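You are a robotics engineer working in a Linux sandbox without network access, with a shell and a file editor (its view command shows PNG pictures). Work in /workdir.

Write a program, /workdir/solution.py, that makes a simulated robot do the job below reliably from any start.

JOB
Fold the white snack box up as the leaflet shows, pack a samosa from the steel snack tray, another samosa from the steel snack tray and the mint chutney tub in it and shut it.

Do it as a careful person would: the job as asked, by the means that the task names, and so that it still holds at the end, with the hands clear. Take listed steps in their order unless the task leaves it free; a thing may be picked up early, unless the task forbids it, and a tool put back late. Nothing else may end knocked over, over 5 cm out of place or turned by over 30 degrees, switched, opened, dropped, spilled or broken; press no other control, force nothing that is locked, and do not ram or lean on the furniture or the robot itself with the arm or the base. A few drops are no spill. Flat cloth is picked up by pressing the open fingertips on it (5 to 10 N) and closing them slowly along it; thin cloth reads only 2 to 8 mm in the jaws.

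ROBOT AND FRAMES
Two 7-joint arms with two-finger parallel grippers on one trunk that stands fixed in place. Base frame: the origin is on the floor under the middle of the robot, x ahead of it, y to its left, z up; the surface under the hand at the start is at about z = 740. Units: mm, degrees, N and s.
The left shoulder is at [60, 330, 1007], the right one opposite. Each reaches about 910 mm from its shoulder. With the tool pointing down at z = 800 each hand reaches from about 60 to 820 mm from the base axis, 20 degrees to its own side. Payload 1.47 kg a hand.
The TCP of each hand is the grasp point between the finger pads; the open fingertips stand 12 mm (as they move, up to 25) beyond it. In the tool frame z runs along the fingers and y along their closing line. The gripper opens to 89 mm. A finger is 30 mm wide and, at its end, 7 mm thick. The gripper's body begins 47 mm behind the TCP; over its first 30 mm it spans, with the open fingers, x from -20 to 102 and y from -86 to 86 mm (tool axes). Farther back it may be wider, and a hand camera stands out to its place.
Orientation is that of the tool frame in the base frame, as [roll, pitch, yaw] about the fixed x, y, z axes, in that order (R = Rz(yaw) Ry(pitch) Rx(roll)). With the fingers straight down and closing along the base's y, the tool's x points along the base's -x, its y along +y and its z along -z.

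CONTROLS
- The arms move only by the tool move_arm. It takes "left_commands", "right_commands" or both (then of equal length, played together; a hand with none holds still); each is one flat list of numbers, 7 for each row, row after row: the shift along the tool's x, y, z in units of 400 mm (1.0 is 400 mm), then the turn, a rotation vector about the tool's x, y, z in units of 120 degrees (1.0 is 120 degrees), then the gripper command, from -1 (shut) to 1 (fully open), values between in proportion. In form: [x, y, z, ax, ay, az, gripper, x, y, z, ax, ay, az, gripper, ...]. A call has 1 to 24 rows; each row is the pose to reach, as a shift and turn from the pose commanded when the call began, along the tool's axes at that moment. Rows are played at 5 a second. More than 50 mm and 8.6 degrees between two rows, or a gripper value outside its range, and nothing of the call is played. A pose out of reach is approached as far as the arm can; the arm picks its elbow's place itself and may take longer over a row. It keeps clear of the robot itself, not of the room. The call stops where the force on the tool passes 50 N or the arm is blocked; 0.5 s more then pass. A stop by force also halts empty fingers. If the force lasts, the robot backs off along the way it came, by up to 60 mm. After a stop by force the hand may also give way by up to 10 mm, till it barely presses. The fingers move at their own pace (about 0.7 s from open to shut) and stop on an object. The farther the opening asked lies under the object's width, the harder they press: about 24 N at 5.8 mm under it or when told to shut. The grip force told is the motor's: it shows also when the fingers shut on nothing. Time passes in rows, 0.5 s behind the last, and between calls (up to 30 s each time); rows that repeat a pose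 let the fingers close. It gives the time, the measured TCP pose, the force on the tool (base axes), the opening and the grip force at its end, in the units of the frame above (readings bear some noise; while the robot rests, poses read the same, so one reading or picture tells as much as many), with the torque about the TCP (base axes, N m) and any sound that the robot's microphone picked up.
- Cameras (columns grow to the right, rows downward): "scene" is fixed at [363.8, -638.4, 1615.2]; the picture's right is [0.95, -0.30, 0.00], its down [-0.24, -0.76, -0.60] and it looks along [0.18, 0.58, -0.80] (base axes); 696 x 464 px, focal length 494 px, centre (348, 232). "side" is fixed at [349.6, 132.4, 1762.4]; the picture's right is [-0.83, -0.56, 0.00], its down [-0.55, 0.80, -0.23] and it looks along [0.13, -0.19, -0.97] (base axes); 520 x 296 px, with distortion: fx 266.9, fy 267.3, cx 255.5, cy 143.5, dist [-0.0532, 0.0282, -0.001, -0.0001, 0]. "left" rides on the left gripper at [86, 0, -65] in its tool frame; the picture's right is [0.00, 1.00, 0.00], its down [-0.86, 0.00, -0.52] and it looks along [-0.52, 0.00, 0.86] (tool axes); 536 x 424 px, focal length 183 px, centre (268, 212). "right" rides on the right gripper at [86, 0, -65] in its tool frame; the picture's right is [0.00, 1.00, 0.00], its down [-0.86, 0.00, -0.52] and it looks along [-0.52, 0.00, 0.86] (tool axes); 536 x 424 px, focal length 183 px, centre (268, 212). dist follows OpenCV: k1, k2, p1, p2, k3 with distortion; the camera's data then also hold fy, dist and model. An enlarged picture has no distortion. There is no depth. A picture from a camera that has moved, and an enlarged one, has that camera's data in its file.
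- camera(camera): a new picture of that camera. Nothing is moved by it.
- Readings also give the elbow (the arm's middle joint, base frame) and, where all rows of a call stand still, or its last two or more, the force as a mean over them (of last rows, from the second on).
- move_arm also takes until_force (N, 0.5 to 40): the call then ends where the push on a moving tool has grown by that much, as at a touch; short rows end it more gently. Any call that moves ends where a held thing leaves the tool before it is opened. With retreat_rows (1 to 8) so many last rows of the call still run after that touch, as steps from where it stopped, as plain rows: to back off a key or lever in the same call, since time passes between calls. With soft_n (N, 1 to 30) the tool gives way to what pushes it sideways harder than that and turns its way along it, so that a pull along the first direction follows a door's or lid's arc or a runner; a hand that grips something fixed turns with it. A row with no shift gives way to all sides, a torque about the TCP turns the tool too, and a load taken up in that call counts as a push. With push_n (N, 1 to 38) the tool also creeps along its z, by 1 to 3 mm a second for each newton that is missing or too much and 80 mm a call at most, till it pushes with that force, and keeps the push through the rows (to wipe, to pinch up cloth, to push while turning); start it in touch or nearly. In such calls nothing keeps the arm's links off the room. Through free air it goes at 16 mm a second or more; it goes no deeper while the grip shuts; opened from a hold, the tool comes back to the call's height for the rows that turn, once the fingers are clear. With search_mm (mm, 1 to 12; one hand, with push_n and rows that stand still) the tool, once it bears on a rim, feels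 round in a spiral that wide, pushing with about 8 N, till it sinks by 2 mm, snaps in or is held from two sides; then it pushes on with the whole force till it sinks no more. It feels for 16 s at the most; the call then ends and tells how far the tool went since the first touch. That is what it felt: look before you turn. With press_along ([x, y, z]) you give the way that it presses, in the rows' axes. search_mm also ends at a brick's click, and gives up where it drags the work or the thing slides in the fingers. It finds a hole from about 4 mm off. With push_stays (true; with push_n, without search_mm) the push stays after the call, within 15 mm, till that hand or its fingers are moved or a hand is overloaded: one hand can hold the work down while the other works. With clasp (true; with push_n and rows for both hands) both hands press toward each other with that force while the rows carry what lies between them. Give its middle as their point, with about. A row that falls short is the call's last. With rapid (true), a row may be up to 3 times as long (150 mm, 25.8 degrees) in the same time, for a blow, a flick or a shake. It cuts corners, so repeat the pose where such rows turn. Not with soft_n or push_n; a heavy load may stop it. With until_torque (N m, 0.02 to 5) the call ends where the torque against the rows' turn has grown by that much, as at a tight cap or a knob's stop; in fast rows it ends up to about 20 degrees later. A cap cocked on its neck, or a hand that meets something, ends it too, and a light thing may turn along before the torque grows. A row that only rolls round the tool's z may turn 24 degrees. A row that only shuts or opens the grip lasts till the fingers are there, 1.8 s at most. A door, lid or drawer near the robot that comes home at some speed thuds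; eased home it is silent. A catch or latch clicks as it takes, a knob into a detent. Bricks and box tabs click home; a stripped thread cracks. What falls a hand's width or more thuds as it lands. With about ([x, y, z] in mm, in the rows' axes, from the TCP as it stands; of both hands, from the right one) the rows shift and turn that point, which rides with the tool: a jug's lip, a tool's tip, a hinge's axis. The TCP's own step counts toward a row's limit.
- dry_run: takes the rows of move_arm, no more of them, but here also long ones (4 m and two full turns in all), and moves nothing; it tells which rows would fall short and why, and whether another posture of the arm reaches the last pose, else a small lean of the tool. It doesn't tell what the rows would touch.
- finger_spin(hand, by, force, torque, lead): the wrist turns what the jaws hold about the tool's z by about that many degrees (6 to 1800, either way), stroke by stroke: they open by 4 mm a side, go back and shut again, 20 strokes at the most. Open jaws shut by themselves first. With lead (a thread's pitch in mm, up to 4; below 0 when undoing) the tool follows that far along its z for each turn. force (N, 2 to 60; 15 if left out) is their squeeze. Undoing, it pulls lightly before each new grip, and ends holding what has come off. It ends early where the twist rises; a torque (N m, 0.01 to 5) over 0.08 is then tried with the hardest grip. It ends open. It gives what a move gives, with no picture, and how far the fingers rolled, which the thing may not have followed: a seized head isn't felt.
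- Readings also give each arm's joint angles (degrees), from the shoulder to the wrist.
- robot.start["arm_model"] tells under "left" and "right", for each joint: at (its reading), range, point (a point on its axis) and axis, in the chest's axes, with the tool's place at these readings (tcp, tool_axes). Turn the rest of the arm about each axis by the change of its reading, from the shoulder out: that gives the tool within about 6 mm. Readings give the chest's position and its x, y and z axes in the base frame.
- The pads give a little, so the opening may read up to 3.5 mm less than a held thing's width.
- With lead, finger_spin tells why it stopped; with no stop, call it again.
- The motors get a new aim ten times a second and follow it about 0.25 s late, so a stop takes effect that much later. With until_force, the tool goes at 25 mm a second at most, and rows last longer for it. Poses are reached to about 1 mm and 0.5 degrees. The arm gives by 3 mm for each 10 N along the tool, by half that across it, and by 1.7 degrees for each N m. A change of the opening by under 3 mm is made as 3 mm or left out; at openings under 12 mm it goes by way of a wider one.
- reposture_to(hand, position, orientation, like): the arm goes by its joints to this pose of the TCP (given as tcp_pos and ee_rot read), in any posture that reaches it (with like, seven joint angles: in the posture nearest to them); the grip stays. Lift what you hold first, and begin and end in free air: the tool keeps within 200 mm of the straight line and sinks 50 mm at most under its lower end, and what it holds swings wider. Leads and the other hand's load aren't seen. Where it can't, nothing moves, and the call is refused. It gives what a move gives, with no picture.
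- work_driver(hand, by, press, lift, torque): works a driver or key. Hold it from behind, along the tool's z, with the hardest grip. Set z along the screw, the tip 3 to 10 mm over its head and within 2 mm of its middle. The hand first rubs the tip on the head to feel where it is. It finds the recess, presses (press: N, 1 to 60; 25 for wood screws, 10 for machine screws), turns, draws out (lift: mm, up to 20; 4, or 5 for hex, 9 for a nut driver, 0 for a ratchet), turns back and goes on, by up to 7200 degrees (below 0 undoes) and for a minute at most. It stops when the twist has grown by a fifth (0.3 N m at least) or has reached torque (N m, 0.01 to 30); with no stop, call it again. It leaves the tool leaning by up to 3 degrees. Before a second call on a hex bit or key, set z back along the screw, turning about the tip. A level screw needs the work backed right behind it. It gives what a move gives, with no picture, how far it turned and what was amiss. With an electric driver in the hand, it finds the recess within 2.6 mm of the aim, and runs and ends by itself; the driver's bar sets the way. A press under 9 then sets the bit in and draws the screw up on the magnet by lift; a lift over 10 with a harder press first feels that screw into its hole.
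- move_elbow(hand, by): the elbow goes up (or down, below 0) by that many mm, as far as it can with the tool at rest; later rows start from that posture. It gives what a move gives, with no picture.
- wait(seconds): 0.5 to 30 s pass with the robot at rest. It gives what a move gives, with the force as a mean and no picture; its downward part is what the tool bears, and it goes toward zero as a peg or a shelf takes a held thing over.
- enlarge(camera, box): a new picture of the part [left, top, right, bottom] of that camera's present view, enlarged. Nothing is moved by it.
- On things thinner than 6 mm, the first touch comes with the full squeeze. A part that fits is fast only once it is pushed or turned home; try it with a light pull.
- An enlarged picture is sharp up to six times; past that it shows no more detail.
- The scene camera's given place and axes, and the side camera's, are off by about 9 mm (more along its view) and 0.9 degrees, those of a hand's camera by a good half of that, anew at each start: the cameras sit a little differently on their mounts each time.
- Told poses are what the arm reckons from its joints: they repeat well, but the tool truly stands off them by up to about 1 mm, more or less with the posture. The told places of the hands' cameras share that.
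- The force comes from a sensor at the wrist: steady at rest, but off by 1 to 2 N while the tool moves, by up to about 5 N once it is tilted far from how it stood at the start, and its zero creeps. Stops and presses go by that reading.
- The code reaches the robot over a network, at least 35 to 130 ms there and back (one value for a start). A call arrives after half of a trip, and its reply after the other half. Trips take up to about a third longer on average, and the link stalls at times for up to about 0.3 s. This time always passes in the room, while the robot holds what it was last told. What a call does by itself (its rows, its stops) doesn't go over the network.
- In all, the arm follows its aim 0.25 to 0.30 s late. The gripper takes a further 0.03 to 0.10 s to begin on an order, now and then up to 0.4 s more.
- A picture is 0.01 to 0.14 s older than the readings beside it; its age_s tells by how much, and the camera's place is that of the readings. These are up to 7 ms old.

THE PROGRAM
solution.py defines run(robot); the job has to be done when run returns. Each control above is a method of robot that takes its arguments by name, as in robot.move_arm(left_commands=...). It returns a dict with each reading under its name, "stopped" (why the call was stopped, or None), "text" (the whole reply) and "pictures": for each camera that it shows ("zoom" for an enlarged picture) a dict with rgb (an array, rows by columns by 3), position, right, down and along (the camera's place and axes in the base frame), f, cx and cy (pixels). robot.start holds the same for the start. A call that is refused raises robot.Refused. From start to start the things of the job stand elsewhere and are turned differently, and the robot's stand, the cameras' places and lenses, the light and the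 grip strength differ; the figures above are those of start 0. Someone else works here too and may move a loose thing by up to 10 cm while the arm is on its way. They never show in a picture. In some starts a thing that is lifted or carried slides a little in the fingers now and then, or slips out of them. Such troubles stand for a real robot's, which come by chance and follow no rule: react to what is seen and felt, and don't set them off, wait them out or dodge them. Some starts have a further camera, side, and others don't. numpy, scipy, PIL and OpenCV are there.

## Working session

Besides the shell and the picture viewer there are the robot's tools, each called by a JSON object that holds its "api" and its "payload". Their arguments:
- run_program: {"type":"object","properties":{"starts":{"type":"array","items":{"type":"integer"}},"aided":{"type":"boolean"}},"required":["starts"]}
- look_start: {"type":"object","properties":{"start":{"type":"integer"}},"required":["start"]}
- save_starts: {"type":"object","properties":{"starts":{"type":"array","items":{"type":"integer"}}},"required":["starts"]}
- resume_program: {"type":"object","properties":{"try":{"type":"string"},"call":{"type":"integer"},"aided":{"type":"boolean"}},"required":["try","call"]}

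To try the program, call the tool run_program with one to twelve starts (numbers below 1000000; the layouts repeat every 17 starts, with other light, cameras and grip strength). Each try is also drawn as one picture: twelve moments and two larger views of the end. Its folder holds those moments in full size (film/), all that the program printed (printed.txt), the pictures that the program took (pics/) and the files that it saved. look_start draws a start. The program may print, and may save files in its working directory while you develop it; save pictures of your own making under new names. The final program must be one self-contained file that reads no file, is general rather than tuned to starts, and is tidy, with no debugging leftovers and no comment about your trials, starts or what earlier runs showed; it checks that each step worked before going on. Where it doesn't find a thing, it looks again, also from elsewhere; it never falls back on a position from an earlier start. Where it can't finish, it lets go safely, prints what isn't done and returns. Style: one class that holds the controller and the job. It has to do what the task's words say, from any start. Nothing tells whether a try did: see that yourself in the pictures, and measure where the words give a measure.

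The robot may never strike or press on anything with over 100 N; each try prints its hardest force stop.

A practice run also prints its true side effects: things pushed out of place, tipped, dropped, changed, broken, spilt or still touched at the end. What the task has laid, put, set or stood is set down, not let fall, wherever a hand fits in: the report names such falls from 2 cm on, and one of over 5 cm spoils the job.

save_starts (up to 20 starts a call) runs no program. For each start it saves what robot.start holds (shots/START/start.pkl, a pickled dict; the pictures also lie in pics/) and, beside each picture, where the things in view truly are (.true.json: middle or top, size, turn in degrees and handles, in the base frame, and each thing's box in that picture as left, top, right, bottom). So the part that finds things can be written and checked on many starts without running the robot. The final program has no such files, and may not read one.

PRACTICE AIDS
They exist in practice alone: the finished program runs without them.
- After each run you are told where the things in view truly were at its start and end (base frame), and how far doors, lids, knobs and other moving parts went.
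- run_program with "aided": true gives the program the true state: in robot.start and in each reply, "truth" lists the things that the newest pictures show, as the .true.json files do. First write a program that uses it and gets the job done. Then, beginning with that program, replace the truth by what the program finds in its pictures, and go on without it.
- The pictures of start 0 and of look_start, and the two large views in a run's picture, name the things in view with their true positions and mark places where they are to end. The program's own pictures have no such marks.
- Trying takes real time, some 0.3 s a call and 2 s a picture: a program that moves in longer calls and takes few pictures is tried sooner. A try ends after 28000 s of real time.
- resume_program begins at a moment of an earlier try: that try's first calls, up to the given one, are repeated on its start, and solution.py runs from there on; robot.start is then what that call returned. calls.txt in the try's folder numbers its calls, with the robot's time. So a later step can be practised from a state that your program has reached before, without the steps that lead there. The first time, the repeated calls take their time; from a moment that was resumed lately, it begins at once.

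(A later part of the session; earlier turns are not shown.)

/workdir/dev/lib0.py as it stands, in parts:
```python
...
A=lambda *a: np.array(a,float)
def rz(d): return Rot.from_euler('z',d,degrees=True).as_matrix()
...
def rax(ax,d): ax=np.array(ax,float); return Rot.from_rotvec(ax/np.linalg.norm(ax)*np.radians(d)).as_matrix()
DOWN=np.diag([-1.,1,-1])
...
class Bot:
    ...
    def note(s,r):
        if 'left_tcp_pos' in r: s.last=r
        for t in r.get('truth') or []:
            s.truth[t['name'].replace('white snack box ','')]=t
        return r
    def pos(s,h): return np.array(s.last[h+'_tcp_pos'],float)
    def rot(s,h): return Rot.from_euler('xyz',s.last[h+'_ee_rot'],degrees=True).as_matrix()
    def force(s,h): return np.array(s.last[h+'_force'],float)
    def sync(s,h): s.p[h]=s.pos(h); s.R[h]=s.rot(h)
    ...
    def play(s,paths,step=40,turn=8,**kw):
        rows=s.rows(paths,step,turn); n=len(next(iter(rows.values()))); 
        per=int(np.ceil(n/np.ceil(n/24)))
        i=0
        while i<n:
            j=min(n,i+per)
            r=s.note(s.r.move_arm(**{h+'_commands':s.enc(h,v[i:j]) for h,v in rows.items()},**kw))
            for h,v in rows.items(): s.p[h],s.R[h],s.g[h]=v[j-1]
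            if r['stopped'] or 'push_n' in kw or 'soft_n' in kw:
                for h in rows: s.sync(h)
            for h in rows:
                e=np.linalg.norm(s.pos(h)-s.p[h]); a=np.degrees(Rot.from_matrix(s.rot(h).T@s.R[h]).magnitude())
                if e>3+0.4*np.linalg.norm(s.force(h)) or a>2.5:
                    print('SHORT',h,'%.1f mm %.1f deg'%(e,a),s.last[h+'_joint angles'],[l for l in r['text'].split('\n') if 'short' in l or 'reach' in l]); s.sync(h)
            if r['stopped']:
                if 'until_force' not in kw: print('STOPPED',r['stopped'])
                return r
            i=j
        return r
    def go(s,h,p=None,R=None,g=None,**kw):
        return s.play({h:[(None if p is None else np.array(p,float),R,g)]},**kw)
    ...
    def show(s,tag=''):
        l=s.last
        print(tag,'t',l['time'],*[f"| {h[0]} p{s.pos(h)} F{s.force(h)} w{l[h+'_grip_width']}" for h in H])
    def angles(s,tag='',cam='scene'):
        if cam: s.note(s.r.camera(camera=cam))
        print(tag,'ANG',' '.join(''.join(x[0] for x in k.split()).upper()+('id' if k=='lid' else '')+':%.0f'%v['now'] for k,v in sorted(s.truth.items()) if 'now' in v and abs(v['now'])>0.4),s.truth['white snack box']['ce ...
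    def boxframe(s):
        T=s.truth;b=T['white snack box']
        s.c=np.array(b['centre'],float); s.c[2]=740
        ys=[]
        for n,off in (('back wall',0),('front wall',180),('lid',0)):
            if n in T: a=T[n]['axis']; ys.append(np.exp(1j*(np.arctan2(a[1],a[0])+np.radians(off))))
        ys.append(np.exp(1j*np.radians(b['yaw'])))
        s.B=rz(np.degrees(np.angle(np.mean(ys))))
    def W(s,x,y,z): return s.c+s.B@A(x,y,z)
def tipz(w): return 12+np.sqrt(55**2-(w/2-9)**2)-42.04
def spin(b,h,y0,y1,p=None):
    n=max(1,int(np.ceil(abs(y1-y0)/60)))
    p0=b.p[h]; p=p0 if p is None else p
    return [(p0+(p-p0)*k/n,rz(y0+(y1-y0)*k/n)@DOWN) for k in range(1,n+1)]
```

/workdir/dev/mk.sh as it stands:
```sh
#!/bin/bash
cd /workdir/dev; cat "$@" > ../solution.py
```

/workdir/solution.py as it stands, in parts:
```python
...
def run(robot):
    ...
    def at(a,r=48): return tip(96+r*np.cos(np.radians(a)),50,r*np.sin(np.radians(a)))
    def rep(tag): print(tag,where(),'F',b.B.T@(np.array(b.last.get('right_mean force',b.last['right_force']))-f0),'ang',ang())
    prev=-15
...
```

{"api": "run_program", "payload": {"starts": [6], "aided": true}}

```text
start 6: the program ran to its end; ended at 100 s after 79 calls; force stops 0; side effects: snack box is still touched; picture: runs/008_start6/film.png
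truly, at the start (base frame, mm): white snack box middle [595.0, -82.0, 741.0], turned -174.0 degrees; samosa middle [689.0, 252.0, 754.0], turned -131.0 degrees; white snack box inside top [595.0, -83.0, 742.0], turned -174.0 degrees; samosa middle [748.0, 193.0, 754.0], turned -81.0 degrees; mint chutney tub middle [803.0, 123.0, 756.0], turned -139.0 degrees; white snack box right side middle [472.0, -94.0, 741.0], turned to -0.0 degrees (shut 90.0, open 0.0); white snack box inner wall middle [579.0, 85.0, 741.0], turned to -0.0 degrees (shut 90.0, open 0.0); white snack box right front ear middle [462.0, 12.0, 741.0], turned to -0.0 degrees (shut 90.0, open 0.0); white snack box right back ear middle [482.0, -200.0, 741.0], turned to 0.0 degrees (shut 90.0, open 0.0); white snack box wall top middle [582.0, 55.0, 741.0], turned to -0.0 degrees (shut 90.0, open 0.0); white snack box front wall middle [585.0, 25.0, 741.0], turned to -0.0 degrees (shut 90.0, open 0.0); white snack box back wall middle [606.0, -190.0, 741.0], turned to -0.0 degrees (shut 90.0, open 0.0); white snack box right lid wing middle [502.0, -308.0, 741.0], turned to 0.0 degrees (shut 90.0, open 0.0); steel snack tray middle [743.0, 190.0, 746.0], turned -139.0 degrees; roti cloth middle [606.0, 531.0, 753.0], its own corners [[530.0, 536.0, 741.0], [606.0, 578.0, 741.0], [732.0, 582.0, 741.0], [619.0, 480.0, 741.0]], 30% lying open; white snack box left front ear middle [708.0, 36.0, 741.0], turned to -0.0 degrees (shut 90.0, open 0.0)
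truly, at the end (base frame, mm): white snack box middle [482.0, -85.0, 741.0], turned -176.0 degrees; samosa middle [689.0, 252.0, 754.0], turned -131.0 degrees; white snack box inside top [482.0, -86.0, 742.0], turned -176.0 degrees; samosa middle [748.0, 193.0, 754.0], turned -81.0 degrees; mint chutney tub middle [803.0, 123.0, 756.0], turned -139.0 degrees; white snack box right side middle [359.0, -94.0, 741.0], turned to 0.1 degrees (shut 90.0, open 0.0); white snack box front wall middle [474.0, 23.0, 741.0], turned to 0.0 degrees (shut 90.0, open 0.0); white snack box left front ear middle [598.0, 31.0, 741.0], turned to 0.0 degrees (shut 90.0, open 0.0); white snack box right back ear middle [367.0, -201.0, 741.0], turned to 0.0 degrees (shut 90.0, open 0.0); white snack box left side middle [606.0, -75.0, 741.0], turned to 0.2 degrees (shut 90.0, open 0.0); white snack box wall top middle [472.0, 53.0, 741.0], turned to 0.0 degrees (shut 90.0, open 0.0); white snack box inner wall middle [469.0, 83.0, 741.0], turned to 0.0 degrees (shut 90.0, open 0.0); white snack box back wall middle [491.0, -192.0, 741.0], turned to 0.0 degrees (shut 90.0, open 0.0); white snack box right front ear middle [351.0, 12.0, 741.0], turned to 0.0 degrees (shut 90.0, open 0.0); white snack box right lid wing middle [385.0, -309.0, 741.0], turned to 0.3 degrees (shut 90.0, open 0.0); white snack box left back ear middle [614.0, -182.0, 741.0], turned to 0.1 degrees (shut 90.0, open 0.0)
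truly, parts that move: white snack box right side turns from 90 (shut) to 0 (open) degrees: -0 at the start, -0 to 0.1 on the way, 0.1 at the end; white snack box inner wall turns from 90 (shut) to 0 (open) degrees: -0 at the start, -0 to -0 on the way, 0 at the end; white snack box right front ear turns from 90 (shut) to 0 (open) degrees: -0 at the start, -0 to -0 on the way, 0 at the end; white snack box right back ear turns from 90 (shut) to 0 (open) degrees: 0 at the start, 0 to 0 on the way, 0 at the end; white snack box wall top turns from 90 (shut) to 0 (open) degrees: -0 at the start, -0 to -0 on the way, 0 at the end; white snack box front wall turns from 90 (shut) to 0 (open) degrees: -0 at the start, -0 to -0 on the way, 0 at the end; white snack box back wall turns from 90 (shut) to 0 (open) degrees: -0 at the start, -0 to -0 on the way, 0 at the end; white snack box right lid wing turns from 90 (shut) to 0 (open) degrees: 0 at the start, 0 to 0.4 on the way, 0.3 at the end
 the arm was blocked (arm near the robot's body); the commanded pose is now the measured one
60.0 [162.2  50.6  54.2] F [ 0.1 -0.4  0. ] ang 0.1
STOPPED stopped in row 3 (right hand): the arm was blocked (arm near the robot's body); the commanded pose is now the measured one
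67.5 [158.6  50.5  53.4] F [-0.  -0.2 -0.1] ang 0.1
STOPPED stopped in row 2 (right hand): the arm was blocked (arm near the robot's body); the commanded pose is now the measured one
75 [158.8  50.4  53.5] F [-0.  -0.3 -0.1] ang 0.1
STOPPED stopped in row 1 (right hand): the arm was blocked (arm near the robot's body); the commanded pose is now the measured one
back [158.8  50.3  53.5] F [-0.  -0.3 -0.1] ang 0.1
3s [158.8  50.4  53.5] F [-0.  -0.3 -0.1] ang 0.1
 ANG  [482.0, -85.0, 741.0] -176.0 0
SHORT right 40.5 mm 0.4 deg [-0.5, -26.9, 40.0, 176.4, -46.1, -0.2, 170.3] ["right hand out of reach, approached as far as the arm can: row 1 (row 1: the arm would meet the robot's body; short by 8.0 mm and 0.0 degrees)"]
STOPPED stopped in row 1 (right hand): the arm was blocked (arm near the robot's body); the commanded pose is now the measured one
60.0 [159.   50.2  53.5] F [-0.  -0.3 -0.1] ang 0.1
STOPPED stopped in row 1 (right hand): the arm was blocked (arm near the robot's body); the commanded pose is now the measured one
67.5 [158.9  50.3  53.5] F [-0.1 -0.4 -0.1] ang 0.1
STOPPED stopped in row 3 (right hand): the arm was blocked (arm near the robot's body); the commanded pose is now the measured one
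75.0 [154.2  50.5  52.4] F [-0.  -0.3 -0.2] ang 0.1
STOPPED stopped in row 2 (right hand): the arm was blocked (arm near the robot's body); the commanded pose is now the measured one
82.5 [154.2  50.4  52.4] F [ 0.1 -0.4  0. ] ang 0.1
STOPPED stopped in row 4 (right hand): the arm was blocked (arm near the robot's body); the commanded pose is now the measured one
90 [147.3  49.7  51.7] F [-0.  -0.4 -0.3] ang 0.1
SHORT right 63.7 mm 0.2 deg [-35.1, -24.2, 68.5, 169.6, -44.6, -9.5, 166.7] ["right hand out of reach, approached as far as the arm can: row 11 (row 11: the arm would meet the robot's body; short by 5.0 mm and 0.0 degrees)"]
back [113.3  50.4  44.2] F [-0.2 -0.2 -0.1] ang 0.1
3s [113.3  50.3  44.2] F [-0.1 -0.3 -0.2] ang 0.1
 ANG  [482.0, -85.0, 741.0] -176.0 0
SHORT right 5.3 mm 0.2 deg [-35.1, -24.2, 68.5, 169.5, -44.6, -9.5, 166.7] ["right hand out of reach, approached as far as the arm can: row 1 (row 1: the arm would meet the robot's body; short by 8.0 mm and 0.0 degrees)"]
```

```bash
cd /workdir; head -c 3000 $(ls -d runs/* | tail -1)/printed.txt
```

```text
press t 17.5 | l p[589.2 -22.2 765.4] F[-2.1  1.4  6.1] w0.0 | r p[ 617.8 -301.2  765.8] F[-2.1  0.8  6.5] w0.0
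dragged t 21.9 | l p[429.5 -21.7 765.8] F[2.6 1.  5.1] w0.0 | r p[ 430.1 -300.6  766.1] F[ 1.5 -0.7  5.3] w0.0
 ANG  [481.0, -84.0, 741.0] -175.0 0
hold t 27.4 | l p[535.5 -19.8 765.2] F[-4.   2.4 12.5] w0.0 | r p[ 430.3 -300.6  844.4] F[0.  0.1 0. ] w0.0
SHORT right 68.8 mm 0.3 deg [7.9, -28.9, 34.3, 178.0, -40.4, 3.0, 166.4] ["right hand out of reach, approached as far as the arm can: row 6 (row 6: the arm would meet the robot's body; short by 35.0 mm and 0.0 degrees)"]
 t 29.7 | l p[535.8 -20.  765.2] F[-2.6  1.6 11.9] w0.0 | r p[ 303.5 -148.6  817. ] F[ 0.4 -0.6  0.5] w0.0
SHORT right 34.4 mm 0.3 deg [4.5, -27.9, 36.2, 177.4, -45.6, 1.5, 170.4] ["right hand out of reach, approached as far as the arm can: row 3 (row 3: the arm would meet the robot's body; short by 6.0 mm and 0.0 degrees)"]
SHORT right 72.5 mm 0.4 deg [4.5, -27.9, 36.2, 177.4, -45.6, 1.5, 170.4] ["right hand out of reach, approached as far as the arm can: row 1 (row 1: the arm would meet the robot's body; short by 37.0 mm and 0.0 degrees)"]
 t 32.5 | l p[535.9 -20.  765.2] F[-3.   2.  12.4] w0.0 | r p[ 303.5 -149.1  813.1] F[ 0.2 -0.5  0.5] w0.0
 ANG  [482.0, -84.0, 741.0] -176.0 0
SHORT right 71.2 mm 0.4 deg [4.5, -27.9, 36.2, 177.4, -45.6, 1.5, 170.4] ["right hand out of reach, approached as far as the arm can: row 1 (row 1: the arm would meet the robot's body; short by 3.0 mm and 0.0 degrees)"]
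-15.0 [165.4  50.3  54.8] F [-0.1 -0.1 -0.1] ang 0.1
SHORT right 64.9 mm 0.4 deg [4.5, -27.9, 36.2, 177.4, -45.6, 1.5, 170.4] ["right hand out of reach, approached as far as the arm can: row 1 (row 1: the arm would meet the robot's body; short by 4.0 mm and 0.0 degrees)"]
-7.5 [165.4  50.3  54.8] F [-0.1 -0.2  0. ] ang 0.1
SHORT right 58.9 mm 0.4 deg [4.5, -27.9, 36.2, 177.4, -45.6, 1.5, 170.4] ["right hand out of reach, approached as far as the arm can: row 1 (row 1: the arm would meet the robot's body; short by 4.0 mm and 0.0 degrees)"]
0.0 [165.4  50.3  54.8] F [-0.1 -0.1  0. ] ang 0.1
SHORT right 53.3 mm 0.4 deg [4.5, -27.9, 36.2, 177.4, -45.6, 1.5, 170.4] ["right hand out of reach, approached as far as the arm can: row 1 (row 1: the arm would meet the robot's body; short by 4.0 mm and 0.0 degrees)"]
7.5 [165.4  50.3  54.8] F [-0.  -0.1  0. ] ang 0.1
SHORT right 51.5 mm 0.4 deg [4.5, -27.9, 36.2, 177.4, -45.6, 1.5, 170.4] ["right hand out of reach, approached as far as the arm can: row 1 (row 1: the arm would meet the robot's body; short by 4.0 mm and 0.0 degrees)"]
10 [165.4  50.3  54.8] F [-0.  -0.1  0.1] ang 0.1
SHORT right 71.2 mm 0.4 deg [4.5, -27.9, 36.2, 177.4, -45.6, 1.5, 170.4] ["right hand out of reach, approached as far as the arm can: row 1 (row 1: the arm would meet the robot's body; short by 7.0 mm and 0.0 degrees)"]
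back [165.4  50.3  54.8] F [-0.  -0.1  0.1] ang 0.1
3s [165.4  50.3  54.8] F [-0.  -0.1  0. ] ang 0.1
 ANG  [482.0, -85.0, 741.0] -176.0 0
SHO
```

```bash
cd /workdir/dev; python3 - <<'E'
s=open('lib0.py').read()
s=s.replace("""[l for l in r['text'].split('\\n') if 'short' in l or 'reach' in l]); s.sync(h)""","""[l for l in r['text'].split('\\n') if 'short' in l or 'reach' in l]); s.sync(h); s.nshort=getattr(s,'nshort',0)+1
                    if s.nshort>3: raise SystemExit""")
open('lib0.py','w').write(s)
E
cat > e4.py <<'E'
def run(robot):
    b=Bot(robot); b.boxframe()
    yaw=np.degrees(np.arctan2(b.B[1,0],b.B[0,0]))%360-180
    b.play({'right':spin(b,'right',0,yaw-180,b.W(0,220,200))})
    b.play({'left':spin(b,'left',0,yaw+270,b.W(0,-100,200))})
    b.play({'left':[(b.W(0,-60,60),None,-1),(b.W(0,-60,30),)],'right':[(b.W(0,220,60),None,-1),(b.W(0,220,30),)]})
    b.play({'left':[(None,)]*6,'right':[(None,)]*6},push_n=15); b.show('press')
    d=A(440-b.c[0],0,0)
    b.play({'left':[(b.p['left']+d,)],'right':[(b.p['right']+d+A(-28,0,0),)]},push_n=15,step=5); b.show('dragged'); b.angles()
    b.play({h:[(b.p[h]+A(0,0,80),)] for h in H}); b.boxframe()
    R0=b.R['left']; w=60
    h='left'
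    R=R0
    sy=np.sign(R[:,1]@b.B[:,0])
    off=A(0,sy*w/2,tipz(w))
    def tip(x,y,z): return (b.W(x,y,z)-R@off,R,-1 if w==0 else w/44.5-1)
    def where(): return b.B.T@(b.pos(h)+b.rot(h)@off-b.c)
    b.play({h:[tip(165,-50,60)]})
    b.go('right',b.W(-60,60,60),g=-1); b.go('right',b.W(-60,60,30))
    b.play({'right':[(None,None,None)]*6},push_n=15,push_stays=True); b.show('hold')
    b.boxframe()
    def ang(): return b.truth['right side']['now']
    def rep(tag): print(tag,where(),'F',b.B.T@(np.array(b.last.get(h+'_mean force',b.last[h+'_force']))-f0),'ang',ang())
    R=rax(b.B[:,1],15)@R0
    b.play({h:[tip(165,-50,60),tip(160,-50,-6)]}); b.angles(cam='left')
    b.note(robot.wait(seconds=1)); f0=b.force(h)
    for x in np.arange(157,147,-1.): b.play({h:[tip(x,-50,-6)]*3}); rep(x)
    b.play({h:[tip(165,-50,-6),tip(165,-50,60)]})
    w=0
    R=rax(b.B[:,1],30)@R0
    off=A(0,-sy*5.5,tipz(w))
    b.play({h:[tip(165,-50,60),tip(165,-50,-10)]}); b.show()
    b.play({h:[tip(146,-50,-15)]},step=3); b.show(); b.angles(cam='left')
    b.note(robot.wait(seconds=1)); f0=b.force(h)
    def at(a,r=48): return tip(96+r*np.cos(np.radians(a)),-50,r*np.sin(np.radians(a)))
    prev=-15
    for top in (10,20,30,45,60,75,90):
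        for a in list(np.arange(prev,top,7.5))+[top]:
            b.play({h:[at(a)]*3},step=4); rep(a)
        b.play({h:[at(a) for a in np.linspace(top,-15,6)]},step=8); rep('back')
        b.note(robot.wait(seconds=3)); rep('3s'); b.angles(cam=None)
        prev=top-15
        b.play({h:[at(a) for a in np.linspace(-15,prev,5)]},step=8)
E
./mk.sh lib0.py e4.py
```

```text
(no output)
```

{"api": "run_program", "payload": {"starts": [6], "aided": true}}

```text
start 6: the program ran to its end; ended at 157 s after 87 calls; force stops 0; side effects: snack box is still touched; picture: runs/009_start6/film.png
truly, at the start (base frame, mm): white snack box middle [595.0, -82.0, 741.0], turned -174.0 degrees; samosa middle [689.0, 252.0, 754.0], turned -131.0 degrees; white snack box inside top [595.0, -83.0, 742.0], turned -174.0 degrees; samosa middle [748.0, 193.0, 754.0], turned -81.0 degrees; mint chutney tub middle [803.0, 123.0, 756.0], turned -139.0 degrees; white snack box right side middle [472.0, -94.0, 741.0], turned to -0.0 degrees (shut 90.0, open 0.0); white snack box inner wall middle [579.0, 85.0, 741.0], turned to -0.0 degrees (shut 90.0, open 0.0); white snack box right front ear middle [462.0, 12.0, 741.0], turned to -0.0 degrees (shut 90.0, open 0.0); white snack box right back ear middle [482.0, -200.0, 741.0], turned to 0.0 degrees (shut 90.0, open 0.0); white snack box wall top middle [582.0, 55.0, 741.0], turned to -0.0 degrees (shut 90.0, open 0.0); white snack box front wall middle [585.0, 25.0, 741.0], turned to -0.0 degrees (shut 90.0, open 0.0); white snack box back wall middle [606.0, -190.0, 741.0], turned to -0.0 degrees (shut 90.0, open 0.0); white snack box right lid wing middle [502.0, -308.0, 741.0], turned to 0.0 degrees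 (shut 90.0, open 0.0); steel snack tray middle [743.0, 190.0, 746.0], turned -139.0 degrees; roti cloth middle [606.0, 531.0, 753.0], its own corners [[530.0, 536.0, 741.0], [606.0, 578.0, 741.0], [732.0, 582.0, 741.0], [619.0, 480.0, 741.0]], 30% lying open; white snack box left front ear middle [708.0, 36.0, 741.0], turned to -0.0 degrees (shut 90.0, open 0.0)
truly, at the end (base frame, mm): white snack box middle [483.0, -86.0, 741.0], turned 178.0 degrees; samosa middle [689.0, 252.0, 754.0], turned -131.0 degrees; white snack box inside top [483.0, -87.0, 742.0], turned 178.0 degrees; samosa middle [748.0, 193.0, 754.0], turned -81.0 degrees; mint chutney tub middle [803.0, 123.0, 756.0], turned -139.0 degrees; white snack box right side middle [359.0, -81.0, 741.0], turned to -0.0 degrees (shut 90.0, open 0.0); white snack box back wall middle [479.0, -193.0, 741.0], turned to 0.1 degrees (shut 90.0, open 0.0); white snack box left back ear middle [603.0, -197.0, 742.0], turned to 0.5 degrees (shut 90.0, open 0.0); white snack box right front ear middle [363.0, 25.0, 742.0], turned to 1.2 degrees (shut 90.0, open 0.0); white snack box left side middle [607.0, -90.0, 742.0], turned to 1.5 degrees (shut 90.0, open 0.0); white snack box front wall middle [487.0, 22.0, 741.0], turned to 0.0 degrees (shut 90.0, open 0.0); white snack box right back ear middle [355.0, -188.0, 741.0], turned to 0.9 degrees (shut 90.0, open 0.0); white snack box lid middle [475.0, -297.0, 741.0], turned to -0.1 degrees (shut 90.0, open 0.0); white snack box left lid wing middle [590.0, -305.0, 741.0], turned to 0.8 degrees (shut 90.0, open 0.0); white snack box wall top middle [488.0, 52.0, 741.0], turned to -0.0 degrees (shut 90.0, open 0.0); white snack box left front ear middle [610.0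, 16.0, 742.0], turned to 0.1 degrees (shut 90.0, open 0.0)
truly, parts that move: white snack box right side turns from 90 (shut) to 0 (open) degrees: -0 at the start, -15 to 24.9 on the way, -0 at the end; white snack box inner wall turns from 90 (shut) to 0 (open) degrees: -0 at the start, -0 to -0 on the way, 0 at the end; white snack box right front ear turns from 90 (shut) to 0 (open) degrees: -0 at the start, -0 to 3.2 on the way, 1.2 at the end; white snack box right back ear turns from 90 (shut) to 0 (open) degrees: 0 at the start, 0 to 0.9 on the way, 0.9 at the end; white snack box wall top turns from 90 (shut) to 0 (open) degrees: -0 at the start, -0 to -0 on the way, -0 at the end; white snack box front wall turns from 90 (shut) to 0 (open) degrees: -0 at the start, -0 to 0.1 on the way, 0 at the end; white snack box back wall turns from 90 (shut) to 0 (open) degrees: -0 at the start, -0 to 1.1 on the way, 0.1 at the end; white snack box right lid wing turns from 90 (shut) to 0 (open) degrees: 0 at the start, 0 to 1.1 on the way, 1.1 at the end
   9.6] F [-5.6  1.8 -0.8] ang 14.9
17.5 [142.4 -50.5  15.6] F [-5.1  2.5 -1.2] ang 20.6
20 [141.8 -50.   17.5] F [-4.7  1.2 -1.2] ang 22.4
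back [144.  -50.1  -6.9] F [ 0.  -1.2 11.8] ang -0.2
3s [144.  -50.   -6.9] F [ 0.1 -1.1 11.8] ang -0.2
 ANG LLW:1 RLW:1 [483.0, -86.0, 741.0] 178.0 0
5.0 [144.4 -50.3   5.3] F [-5.3  2.4  0.1] ang 10.5
12.5 [143.6 -50.   11.1] F [-5.8  1.6 -0.9] ang 16.2
20.0 [141.6 -50.   17.4] F [-5.   2.3 -1.2] ang 22.7
27.5 [140.2 -49.8  23.1] F [-2.   1.8 -0. ] ang 24.9
30 [137.7 -49.9  25.8] F [-4.4  2.1  0.3] ang 7.4
back [143.4 -50.5  -2.2] F [ 1.7 -5.3 24.4] ang -8.3
3s [143.3 -50.3  -2.5] F [ 1.6 -4.9 23.7] ang -9.5
 ANG BW:1 LLW:1 LS:2 RFE:3 RLW:1 RS:-10 [483.0, -86.0, 744.0] 178.0 2
15.0 [142.4 -50.4  13.2] F [-5.8  2.2  0.1] ang 0.0
22.5 [141.  -50.   20.1] F [-5.9  2.1  0.4] ang 0.0
30.0 [138.3 -50.1  25.9] F [-5.8  2.2  0.4] ang 0.0
37.5 [134.5 -49.8  30.2] F [-5.8  2.1  0.3] ang 0.0
45 [130.  -50.3  35.9] F [-5.7  2.1  0.2] ang 0.0
back [143.7 -49.9  -2.2] F [ 2.4 -4.9 24. ] ang -9.8
3s [143.9 -49.3  -2.6] F [ 2.2 -4.5 23.3] ang -11.8
 ANG BW:1 LLW:1 LS:2 RBE:1 RFE:3 RLW:1 RS:-12 [482.0, -86.0, 745.0] 178.0 2
30.0 [138.  -50.6  25.4] F [-5.7  2.1  0.2] ang -0.0
37.5 [134.2 -50.3  31.2] F [-5.7  2.1  0.3] ang 0.0
45.0 [130.4 -50.3  35.7] F [-5.7  2.   0.2] ang 0.0
52.5 [126.  -50.4  39.4] F [-5.6  2.3  0.3] ang 0.0
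60 [120.4 -50.3  42.9] F [-5.7  2.4  0.3] ang 0.0
back [144.  -49.9  -2. ] F [ 3.4 -5.7 25.7] ang -10.3
3s [143.9 -49.7  -2.8] F [ 2.6 -4.6 23.8] ang -12.8
 ANG BW:1 LLW:1 LS:2 RBE:1 RFE:3 RLW:1 RS:-13 [482.0, -86.0, 745.0] 178.0 2
45.0 [129.9 -50.6  36. ] F [-5.7  2.3  0.1] ang -0.0
52.5 [125.8 -50.4  39.6] F [-5.9  2.1  0.2] ang 0.0
60.0 [120.1 -50.3  43.2] F [-5.9  2.1  0.3] ang 0.0
67.5 [114.9 -50.4  45.8] F [-5.7  2.1  0.2] ang 0.0
75 [109.2 -50.4  47.9] F [-5.7  1.9  0.2] ang 0.0
back [143.6 -50.1  -1.2] F [ 3.3 -5.6 26.7] ang -12.4
3s [143.5 -49.9  -1.7] F [ 3.  -4.9 25.5] ang -14.7
 ANG BW:1 LBE:0 LLW:1 LS:3 RBE:1 RFE:3 RLW:1 RS:-15 [482.0, -86.0, 746.0] 178.0 3
60.0 [120.2 -50.5  43.2] F [-5.7  2.4  0.1] ang -0.0
67.5 [114.7 -50.   45.3] F [-5.7  2.2  0.1] ang 0.0
75.0 [108.7 -50.7  48.1] F [-5.6  2.2  0.3] ang 0.0
82.5 [102.7 -50.2  49.4] F [-5.8  2.2  0.1] ang 0.0
90 [ 96.4 -50.1  49.2] F [-5.7  2.2  0.2] ang 0.0
back [143.6 -49.8  -0.5] F [ 2.3 -4.8 26.7] ang -12.2
3s [143.6 -49.7  -1. ] F [ 2.  -4.2 25.7] ang -15.0
 ANG BW:1 LBE:0 LLW:1 LS:3 RBE:1 RFE:3 RLW:1 RS:-15 [482.0, -86.0, 746.0] 178.0 3
```

```bash
cd /workdir; head -c 7000 $(ls -d runs/* | tail -1)/printed.txt
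```

```text
press t 17.3 | l p[589.9 -22.6 765.5] F[-5.4  2.5 15.9] w0.0 | r p[ 618.5 -301.4  765.8] F[-5.7  0.3 14.9] w0.0
dragged t 25.9 | l p[434.1 -23.5 765.5] F[ 5.5  1.5 15.1] w0.0 | r p[ 435.5 -300.9  765.9] F[ 5.8 -1.1 14.8] w0.0
 ANG LLW:1 RLW:1 [478.0, -87.0, 741.0] 179.0 0
SHORT left 11.8 mm 0.8 deg [96.3, 31.4, -57.8, 115.1, 34.1, 53.0, 115.9] []
SHORT right 11.0 mm 1.1 deg [32.6, -6.6, -28.5, 147.0, -5.0, 39.7, 2.3] []
hold t 32.2 | l p[342.  -30.8 821.3] F[0.3 0.2 0.6] w60.1 | r p[ 536.4 -147.1  765.5] F[-3.7 -1.3 15. ] w0.0
 ANG LLW:1 RLW:1 [477.0, -87.0, 741.0] 179.0 0
157.0 [157.1 -49.9  -4.7] F [ 0.1  0.2 -0.1] ang 0.2
156.0 [155.9 -50.1  -4.7] F [ 0.2  0.3 -0.1] ang 0.2
155.0 [155.3 -49.3  -4.4] F [ 0.2  0.1 -0.1] ang 0.2
154.0 [154.2 -49.6  -4.2] F [ 0.1  0.2 -0. ] ang 0.2
153.0 [153.  -49.8  -5. ] F [0.1 0.2 0. ] ang 0.2
152.0 [152.1 -50.   -5. ] F [ 1.1  0.  -0. ] ang 0.1
151.0 [151.3 -50.4  -5.1] F [ 2.5 -0.2 -0.1] ang 0.2
150.0 [150.9 -50.7  -5.1] F [ 3.  -0.4 -0.1] ang 0.2
149.0 [150.3 -50.5  -5. ] F [ 4.  -1.2  0. ] ang 0.1
148.0 [149.9 -50.6  -4.9] F [ 4.5 -1.3 -0. ] ang 0.3
 t 49.6 | l p[296.6 -34.  750.4] F[0.3 0.  0.6] w0.0 | r p[ 538.  -146.9  765.6] F[-1.8 -1.  15.1] w0.0
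 t 51.6 | l p[312.3 -33.6 744.2] F[-6.   2.6  0.6] w0.0 | r p[ 539.7 -147.2  765.7] F[ 1.7 -0.6 13.5] w0.0
 ANG LLW:1 RLW:1 [481.0, -86.0, 741.0] 178.0 0
-15.0 [146.8 -51.5 -12.7] F [ 2.3 -1.  -0.1] ang 1.7
-7.5 [146.  -51.6  -6.8] F [-0.2 -0.4 -0.2] ang 8.1
0.0 [145.1 -51.    0.5] F [-3.5  0.8 -1.2] ang 15.4
7.5 [144.2 -50.2   7.6] F [-4.4  2.  -1.2] ang 21.3
10 [144.7 -50.    9.7] F [-2.2  1.3  0.3] ang 11.6
back [143.8 -50.1  -7.1] F [ 1.3 -1.6 11. ] ang -0.2
3s [143.7 -50.1  -7.1] F [ 1.2 -1.2 10.8] ang -0.2
 ANG LLW:1 RLW:1 [484.0, -86.0, 741.0] 178.0 0
-5.0 [144.1 -50.2  -2.8] F [-5.7  2.1  0.4] ang 4.5
2.5 [144.4 -50.1   3.3] F [-5.   2.2 -0.1] ang 8.5
10.0 [143.4 -50.4   9.6] F [-5.6  1.8 -0.8] ang 14.9
17.5 [142.4 -50.5  15.6] F [-5.1  2.5 -1.2] ang 20.6
20 [141.8 -50.   17.5] F [-4.7  1.2 -1.2] ang 22.4
back [144.  -50.1  -6.9] F [ 0.  -1.2 11.8] ang -0.2
3s [144.  -50.   -6.9] F [ 0.1 -1.1 11.8] ang -0.2
 ANG LLW:1 RLW:1 [483.0, -86.0, 741.0] 178.0 0
5.0 [144.4 -50.3   5.3] F [-5.3  2.4  0.1] ang 10.5
12.5 [143.6 -50.   11.1] F [-5.8  1.6 -0.9] ang 16.2
20.0 [141.6 -50.   17.4] F [-5.   2.3 -1.2] ang 22.7
27.5 [140.2 -49.8  23.1] F [-2.   1.8 -0. ] ang 24.9
30 [137.7 -49.9  25.8] F [-4.4  2.1  0.3] ang 7.4
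back [143.4 -50.5  -2.2] F [ 1.7 -5.3 24.4] ang -8.3
3s [143.3 -50.3  -2.5] F [ 1.6 -4.9 23.7] ang -9.5
 ANG BW:1 LLW:1 LS:2 RFE:3 RLW:1 RS:-10 [483.0, -86.0, 744.0] 178.0 2
15.0 [142.4 -50.4  13.2] F [-5.8  2.2  0.1] ang 0.0
22.5 [141.  -50.   20.1] F [-5.9  2.1  0.4] ang 0.0
30.0 [138.3 -50.1  25.9] F [-5.8  2.2  0.4] ang 0.0
37.5 [134.5 -49.8  30.2] F [-5.8  2.1  0.3] ang 0.0
45 [130.  -50.3  35.9] F [-5.7  2.1  0.2] ang 0.0
back [143.7 -49.9  -2.2] F [ 2.4 -4.9 24. ] ang -9.8
3s [143.9 -49.3  -2.6] F [ 2.2 -4.5 23.3] ang -11.8
 ANG BW:1 LLW:1 LS:2 RBE:1 RFE:3 RLW:1 RS:-12 [482.0, -86.0, 745.0] 178.0 2
30.0 [138.  -50.6  25.4] F [-5.7  2.1  0.2] ang -0.0
37.5 [134.2 -50.3  31.2] F [-5.7  2.1  0.3] ang 0.0
45.0 [130.4 -50.3  35.7] F [-5.7  2.   0.2] ang 0.0
52.5 [126.  -50.4  39.4] F [-5.6  2.3  0.3] ang 0.0
60 [120.4 -50.3  42.9] F [-5.7  2.4  0.3] ang 0.0
back [144.  -49.9  -2. ] F [ 3.4 -5.7 25.7] ang -10.3
3s [143.9 -49.7  -2.8] F [ 2.6 -4.6 23.8] ang -12.8
 ANG BW:1 LLW:1 LS:2 RBE:1 RFE:3 RLW:1 RS:-13 [482.0, -86.0, 745.0] 178.0 2
45.0 [129.9 -50.6  36. ] F [-5.7  2.3  0.1] ang -0.0
52.5 [125.8 -50.4  39.6] F [-5.9  2.1  0.2] ang 0.0
60.0 [120.1 -50.3  43.2] F [-5.9  2.1  0.3] ang 0.0
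67.5 [114.9 -50.4  45.8] F [-5.7  2.1  0.2] ang 0.0
75 [109.2 -50.4  47.9] F [-5.7  1.9  0.2] ang 0.0
back [143.6 -50.1  -1.2] F [ 3.3 -5.6 26.7] ang -12.4
3s [143.5 -49.9  -1.7] F [ 3.  -4.9 25.5] ang -14.7
 ANG BW:1 LBE:0 LLW:1 LS:3 RBE:1 RFE:3 RLW:1 RS:-15 [482.0, -86.0, 746.0] 178.0 3
60.0 [120.2 -50.5  43.2] F [-5.7  2.4  0.1] ang -0.0
67.5 [114.7 -50.   45.3] F [-5.7  2.2  0.1] ang 0.0
75.0 [108.7 -50.7  48.1] F [-5.6  2.2  0.3] ang 0.0
82.5 [102.7 -50.2  49.4] F [-5.8  2.2  0.1] ang 0.0
90 [ 96.4 -50.1  49.2] F [-5.7  2.2  0.2] ang 0.0
back [143.6 -49.8  -0.5] F [ 2.3 -4.8 26.7] ang -12.2
3s [143.6 -49.7  -1. ] F [ 2.  -4.2 25.7] ang -15.0
 ANG BW:1 LBE:0 LLW:1 LS:3 RBE:1 RFE:3 RLW:1 RS:-15 [482.0, -86.0, 746.0] 178.0 3
```

```bash
cd /workdir/dev; cat > e4.py <<'E'
def run(robot):
    b=Bot(robot); b.boxframe()
    yaw=np.degrees(np.arctan2(b.B[1,0],b.B[0,0]))%360-180
    b.play({'right':spin(b,'right',0,yaw-180,b.W(0,220,200))})
    b.play({'left':spin(b,'left',0,yaw+270,b.W(0,-100,200))})
    b.play({'left':[(b.W(-60,-60,60),None,-1),(b.W(-60,-60,30),)],'right':[(b.W(-60,220,60),None,-1),(b.W(-60,220,30),)]})
    b.play({'left':[(None,)]*6,'right':[(None,)]*6},push_n=3); b.show('press')
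    d=A(440-b.c[0],0,0)/0.75
    b.play({'left':[(b.p['left']+d,)],'right':[(b.p['right']+d+A(-28,0,0),)]},push_n=3,step=10); b.show('dragged'); b.angles()
    b.play({h:[(b.p[h]+A(0,0,80),)] for h in H}); b.boxframe()
    for h in H: b.sync(h)
    R0=rz(np.degrees(np.arctan2(b.B[1,0],b.B[0,0]))+90)@DOWN; w=60
    h='left'
    R=R0
    sy=np.sign(R[:,1]@b.B[:,0])
    def tip(x,y,z): return (b.W(x,y,z)-R@off,R,-1 if w==0 else w/44.5-1)
    def where(): return b.B.T@(b.pos(h)+b.rot(h)@off-b.c)
    w=0
    R=rax(b.B[:,1],35)@R0
    off=A(0,-sy*5.5,tipz(w))
    b.play({h:[tip(175,-50,60)]})
    b.go('right',b.W(-40,70,60),g=-1); b.go('right',b.W(-40,70,30))
    b.play({'right':[(None,None,None)]*6},push_n=15,push_stays=True); b.show('hold')
    b.boxframe()
    def ang(): return b.truth['right side']['now']
    def rep(tag):
        F=b.B.T@(np.array(b.last.get(h+'_mean force',b.last[h+'_force']))-f0); p=where()
        print(tag,p,'F',F,'M %.0f'%(-(p[0]-96)*F[2]+p[2]*F[0]),'ang',ang(),'tilt',b.truth['white snack box']['tilt'])
    b.play({h:[tip(175,-50,60),tip(175,-50,-28)]}); b.show()
    b.play({h:[tip(140,-50,-24)]},step=6); b.show(); b.angles(cam='left')
    b.note(robot.wait(seconds=1)); f0=b.force(h)
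    def at(a,r=46): return tip(96+r*np.cos(np.radians(a)),-50,r*np.sin(np.radians(a)))
    prev=-20
    for top in (5,20,45,70,90,110):
        b.play({h:[at(a) for a in np.linspace(-20,prev,5)]},step=8)
        for a in list(np.arange(prev,top,10))+[top]:
            b.play({h:[at(a)]*3},step=4); rep(a)
        b.note(robot.wait(seconds=3)); rep('held 3s')
        b.play({h:[at(a) for a in np.linspace(top,-20,8)]},step=8); rep('back')
        b.note(robot.wait(seconds=5)); rep('5s'); b.angles(cam=None)
        prev=top-20
    b.note(robot.wait(seconds=30)); rep('30s')
E
./mk.sh lib0.py e4.py
```

```text
(no output)
```

{"api": "run_program", "payload": {"starts": [6], "aided": true}}

```text
start 6: the program ran to its end; ended at 63 s after 27 calls; force stops 3, the hardest at 54 N; side effects: prep table is still touched; picture: runs/010_start6/film.png
truly, at the start (base frame, mm): white snack box middle [595.0, -82.0, 741.0], turned -174.0 degrees; samosa middle [689.0, 252.0, 754.0], turned -131.0 degrees; white snack box inside top [595.0, -83.0, 742.0], turned -174.0 degrees; samosa middle [748.0, 193.0, 754.0], turned -81.0 degrees; mint chutney tub middle [803.0, 123.0, 756.0], turned -139.0 degrees; white snack box right side middle [472.0, -94.0, 741.0], turned to -0.0 degrees (shut 90.0, open 0.0); white snack box inner wall middle [579.0, 85.0, 741.0], turned to -0.0 degrees (shut 90.0, open 0.0); white snack box right front ear middle [462.0, 12.0, 741.0], turned to -0.0 degrees (shut 90.0, open 0.0); white snack box right back ear middle [482.0, -200.0, 741.0], turned to 0.0 degrees (shut 90.0, open 0.0); white snack box wall top middle [582.0, 55.0, 741.0], turned to -0.0 degrees (shut 90.0, open 0.0); white snack box front wall middle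 [585.0, 25.0, 741.0], turned to -0.0 degrees (shut 90.0, open 0.0); white snack box back wall middle [606.0, -190.0, 741.0], turned to -0.0 degrees (shut 90.0, open 0.0); white snack box right lid wing middle [502.0, -308.0, 741.0], turned to 0.0 degrees (shut 90.0, open 0.0); steel snack tray middle [743.0, 190.0, 746.0], turned -139.0 degrees; roti cloth middle [606.0, 531.0, 753.0], its own corners [[530.0, 536.0, 741.0], [606.0, 578.0, 741.0], [732.0, 582.0, 741.0], [619.0, 480.0, 741.0]], 30% lying open; white snack box left front ear middle [708.0, 36.0, 741.0], turned to -0.0 degrees (shut 90.0, open 0.0)
truly, at the end (base frame, mm): white snack box middle [508.0, -85.0, 741.0], turned -176.0 degrees; samosa middle [689.0, 252.0, 754.0], turned -131.0 degrees; white snack box inside top [508.0, -86.0, 742.0], turned -176.0 degrees; samosa middle [748.0, 193.0, 754.0], turned -81.0 degrees; mint chutney tub middle [803.0, 123.0, 756.0], turned -139.0 degrees; white snack box back wall middle [516.0, -192.0, 741.0], turned to 0.0 degrees (shut 90.0, open 0.0); white snack box right side middle [384.0, -94.0, 741.0], turned to 0.1 degrees (shut 90.0, open 0.0); white snack box right front ear middle [377.0, 12.0, 741.0], turned to 0.0 degrees (shut 90.0, open 0.0); white snack box left back ear middle [639.0, -182.0, 741.0], turned to 0.1 degrees (shut 90.0, open 0.0); white snack box left side middle [632.0, -76.0, 741.0], turned to 0.1 degrees (shut 90.0, open 0.0); white snack box lid middle [524.0, -296.0, 741.0], turned to -0.0 degrees (shut 90.0, open 0.0); white snack box right back ear middle [392.0, -200.0, 741.0], turned to 0.1 degrees (shut 90.0, open 0.0); white snack box left lid wing middle [638.0, -291.0, 741.0], turned to 0.2 degrees (shut 90.0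, open 0.0); white snack box front wall middle [500.0, 23.0, 741.0], turned to -0.0 degrees (shut 90.0, open 0.0); white snack box left front ear middle [624.0, 30.0, 741.0], turned to 0.0 degrees (shut 90.0, open 0.0); white snack box wall top middle [498.0, 53.0, 741.0], turned to 0.0 degrees (shut 90.0, open 0.0)
truly, parts that move: white snack box right side turns from 90 (shut) to 0 (open) degrees: -0 at the start, -0 to 0.1 on the way, 0.1 at the end; white snack box inner wall turns from 90 (shut) to 0 (open) degrees: -0 at the start, -0 to -0 on the way, 0 at the end; white snack box right front ear turns from 90 (shut) to 0 (open) degrees: -0 at the start, -0 to -0 on the way, 0 at the end; white snack box right back ear turns from 90 (shut) to 0 (open) degrees: 0 at the start, 0 to 0.2 on the way, 0.1 at the end; white snack box wall top turns from 90 (shut) to 0 (open) degrees: -0 at the start, -0 to -0 on the way, 0 at the end; white snack box front wall turns from 90 (shut) to 0 (open) degrees: -0 at the start, -0 to -0 on the way, -0 at the end; white snack box back wall turns from 90 (shut) to 0 (open) degrees: -0 at the start, -0 to 0.1 on the way, 0 at the end; white snack box right lid wing turns from 90 (shut) to 0 (open) degrees: 0 at the start, 0 to 0.2 on the way, 0.2 at the end
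press t 17.3 | l p[648.6 -15.8 765.3] F[-0.6  0.9  3.4] w0.0 | r p[ 676.7 -295.6  766. ] F[-1.2  0.3  3. ] w0.0
dragged t 22.7 | l p[441.7 -16.5 765.8] F[1.  0.8 3. ] w0.0 | r p[ 442.2 -294.6  766. ] F[1.3 0.8 2.8] w0.0
 ANG  [505.0, -85.0, 741.0] -176.0 0
hold t 29.6 | l p[308.4 -49.  817.1] F[0.2 0.1 0.6] w0.0 | r p[ 551.5 -151.1  765.7] F[-4.8 -0.6 15.1] w0.0
 t 31.0 | l p[310.2 -48.6 728.7] F[0.1 0.5 0.6] w0.0 | r p[ 551.7 -151.1  765.8] F[-4.8 -0.5 14.8] w0.0
SHORT left 20.5 mm 1.5 deg [127.7, 48.5, -53.9, 138.9, 26.7, 7.9, 152.2] []
 t 32.8 | l p[325.2 -47.  730.2] F[-35.8   7.7   5.3] w0.0 | r p[ 551.7 -151.1  765.8] F[-3.3 -1.3 14.9] w0.0
 ANG  [507.0, -84.0, 741.0] -176.0 0
STOPPED stopped in row 3 (left hand): the force on the tool passed its limit at 52 N (the readings are from after the stop); the commanded pose is now the measured one
SHORT left 23.9 mm 2.7 deg [127.1, 47.9, -53.7, 138.6, 27.0, 8.3, 150.4] []
-20 [160.9 -48.9 -27.5] F [ -1.8   5.8 -17.3] M 1172 ang 0.1 tilt 0
STOPPED stopped in row 9 (left hand): the arm was blocked (hand on something outside); the commanded pose is now the measured one
-10 [161.  -49.2 -26.8] F [ -6.1   6.5 -22.2] M 1606 ang 0.1 tilt 0
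SHORT left 18.7 mm 2.6 deg [130.4, 46.9, -57.7, 139.3, 27.1, 10.5, 149.0] []
0 [159.2 -47.7  -8.6] F [ -8.1   8.4 -19.5] M 1301 ang 0.1 tilt 0
STOPPED stopped in row 8 (left hand): the arm was blocked (hand on something outside); the commanded pose is now the measured one
5 [159.5 -47.6  -7.8] F [ -3.6   8.2 -18.5] M 1202 ang 0.1 tilt 0
held 3s [159.6 -47.5  -8.2] F [-33.5  10.4  -4.7] M 574 ang 0.1 tilt 0
STOPPED stopped in row 10 (left hand): the force on the tool passed its limit at 50 N (the readings are from after the stop); the commanded pose is now the measured one
back [159.6 -47.   -9.4] F [-31.3   8.7  -3. ] M 484 ang 0.1 tilt 0
5s [159.6 -46.9  -9.5] F [-32.   9.  -3.] M 495 ang 0.1 tilt 0
 ANG  [508.0, -85.0, 741.0] -176.0 0
STOPPED stopped in row 5 (left hand): the force on the tool passed its limit at 54 N (the readings are from after the stop); the commanded pose is now the measured one
-15 [159.4 -46.7  -9.9] F [ 3.9 -0.2 13.6] M -901 ang 0.1 tilt 0
SHORT left 18.2 mm 2.3 deg [130.4, 47.4, -57.4, 139.0, 29.1, 10.4, 147.9] []
```

```bash
cd /workdir; head -c 3000 $(ls -d runs/* | tail -1)/printed.txt
```

```text
press t 17.3 | l p[648.6 -15.8 765.3] F[-0.6  0.9  3.4] w0.0 | r p[ 676.7 -295.6  766. ] F[-1.2  0.3  3. ] w0.0
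dragged t 22.7 | l p[441.7 -16.5 765.8] F[1.  0.8 3. ] w0.0 | r p[ 442.2 -294.6  766. ] F[1.3 0.8 2.8] w0.0
 ANG  [505.0, -85.0, 741.0] -176.0 0
hold t 29.6 | l p[308.4 -49.  817.1] F[0.2 0.1 0.6] w0.0 | r p[ 551.5 -151.1  765.7] F[-4.8 -0.6 15.1] w0.0
 t 31.0 | l p[310.2 -48.6 728.7] F[0.1 0.5 0.6] w0.0 | r p[ 551.7 -151.1  765.8] F[-4.8 -0.5 14.8] w0.0
SHORT left 20.5 mm 1.5 deg [127.7, 48.5, -53.9, 138.9, 26.7, 7.9, 152.2] []
 t 32.8 | l p[325.2 -47.  730.2] F[-35.8   7.7   5.3] w0.0 | r p[ 551.7 -151.1  765.8] F[-3.3 -1.3 14.9] w0.0
 ANG  [507.0, -84.0, 741.0] -176.0 0
STOPPED stopped in row 3 (left hand): the force on the tool passed its limit at 52 N (the readings are from after the stop); the commanded pose is now the measured one
SHORT left 23.9 mm 2.7 deg [127.1, 47.9, -53.7, 138.6, 27.0, 8.3, 150.4] []
-20 [160.9 -48.9 -27.5] F [ -1.8   5.8 -17.3] M 1172 ang 0.1 tilt 0
STOPPED stopped in row 9 (left hand): the arm was blocked (hand on something outside); the commanded pose is now the measured one
-10 [161.  -49.2 -26.8] F [ -6.1   6.5 -22.2] M 1606 ang 0.1 tilt 0
SHORT left 18.7 mm 2.6 deg [130.4, 46.9, -57.7, 139.3, 27.1, 10.5, 149.0] []
0 [159.2 -47.7  -8.6] F [ -8.1   8.4 -19.5] M 1301 ang 0.1 tilt 0
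STOPPED stopped in row 8 (left hand): the arm was blocked (hand on something outside); the commanded pose is now the measured one
5 [159.5 -47.6  -7.8] F [ -3.6   8.2 -18.5] M 1202 ang 0.1 tilt 0
held 3s [159.6 -47.5  -8.2] F [-33.5  10.4  -4.7] M 574 ang 0.1 tilt 0
STOPPED stopped in row 10 (left hand): the force on the tool passed its limit at 50 N (the readings are from after the stop); the commanded pose is now the measured one
back [159.6 -47.   -9.4] F [-31.3   8.7  -3. ] M 484 ang 0.1 tilt 0
5s [159.6 -46.9  -9.5] F [-32.   9.  -3.] M 495 ang 0.1 tilt 0
 ANG  [508.0, -85.0, 741.0] -176.0 0
STOPPED stopped in row 5 (left hand): the force on the tool passed its limit at 54 N (the readings are from after the stop); the commanded pose is now the measured one
-15 [159.4 -46.7  -9.9] F [ 3.9 -0.2 13.6] M -901 ang 0.1 tilt 0
SHORT left 18.2 mm 2.3 deg [130.4, 47.4, -57.4, 139.0, 29.1, 10.4, 147.9] []
```

```bash
cd /workdir/dev; python3 - <<'E'
s=open('e4.py').read()
a=s.index("    b.play({'left':[(None,)]*6,'right'"); z=s.index("    b.play({h:[(b.p[h]+A(0,0,80),)]")
s=s[:a]+"""    b.play({'left':[(None,)]*6,'right':[(None,)]*6},push_n=8); b.show('press')
    for k in range(5):
        b.boxframe()
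        dl=A(441+0-b.W(0,-60,0)[0],0,0); dr=A(441-b.W(0,220,0)[0],0,0)
        if max(abs(dl[0]),abs(dr[0]))<3: break
        b.play({'left':[(b.p['left']+dl*1.1,)],'right':[(b.p['right']+dr*1.1,)]},push_n=8,step=10); b.show('dragged'); b.angles(cam=None)
"""+s[z:]
s=s.replace("b.W(-60,-60,60),None,-1),(b.W(-60,-60,30)","b.W(-40,-60,60),None,-1),(b.W(-40,-60,30)").replace("b.W(-60,220,60),None,-1),(b.W(-60,220,30)","b.W(-40,220,60),None,-1),(b.W(-40,220,30)")
open('e4.py','w').write(s)
s=open('lib0.py').read()
s=s.replace("if 'until_force' not in kw: print('STOPPED',r['stopped'])","if 'until_force' not in kw: print('STOPPED',r['stopped']); raise SystemExit")
open('lib0.py','w').write(s)
E
./mk.sh lib0.py e4.py
```

```text
(no output)
```

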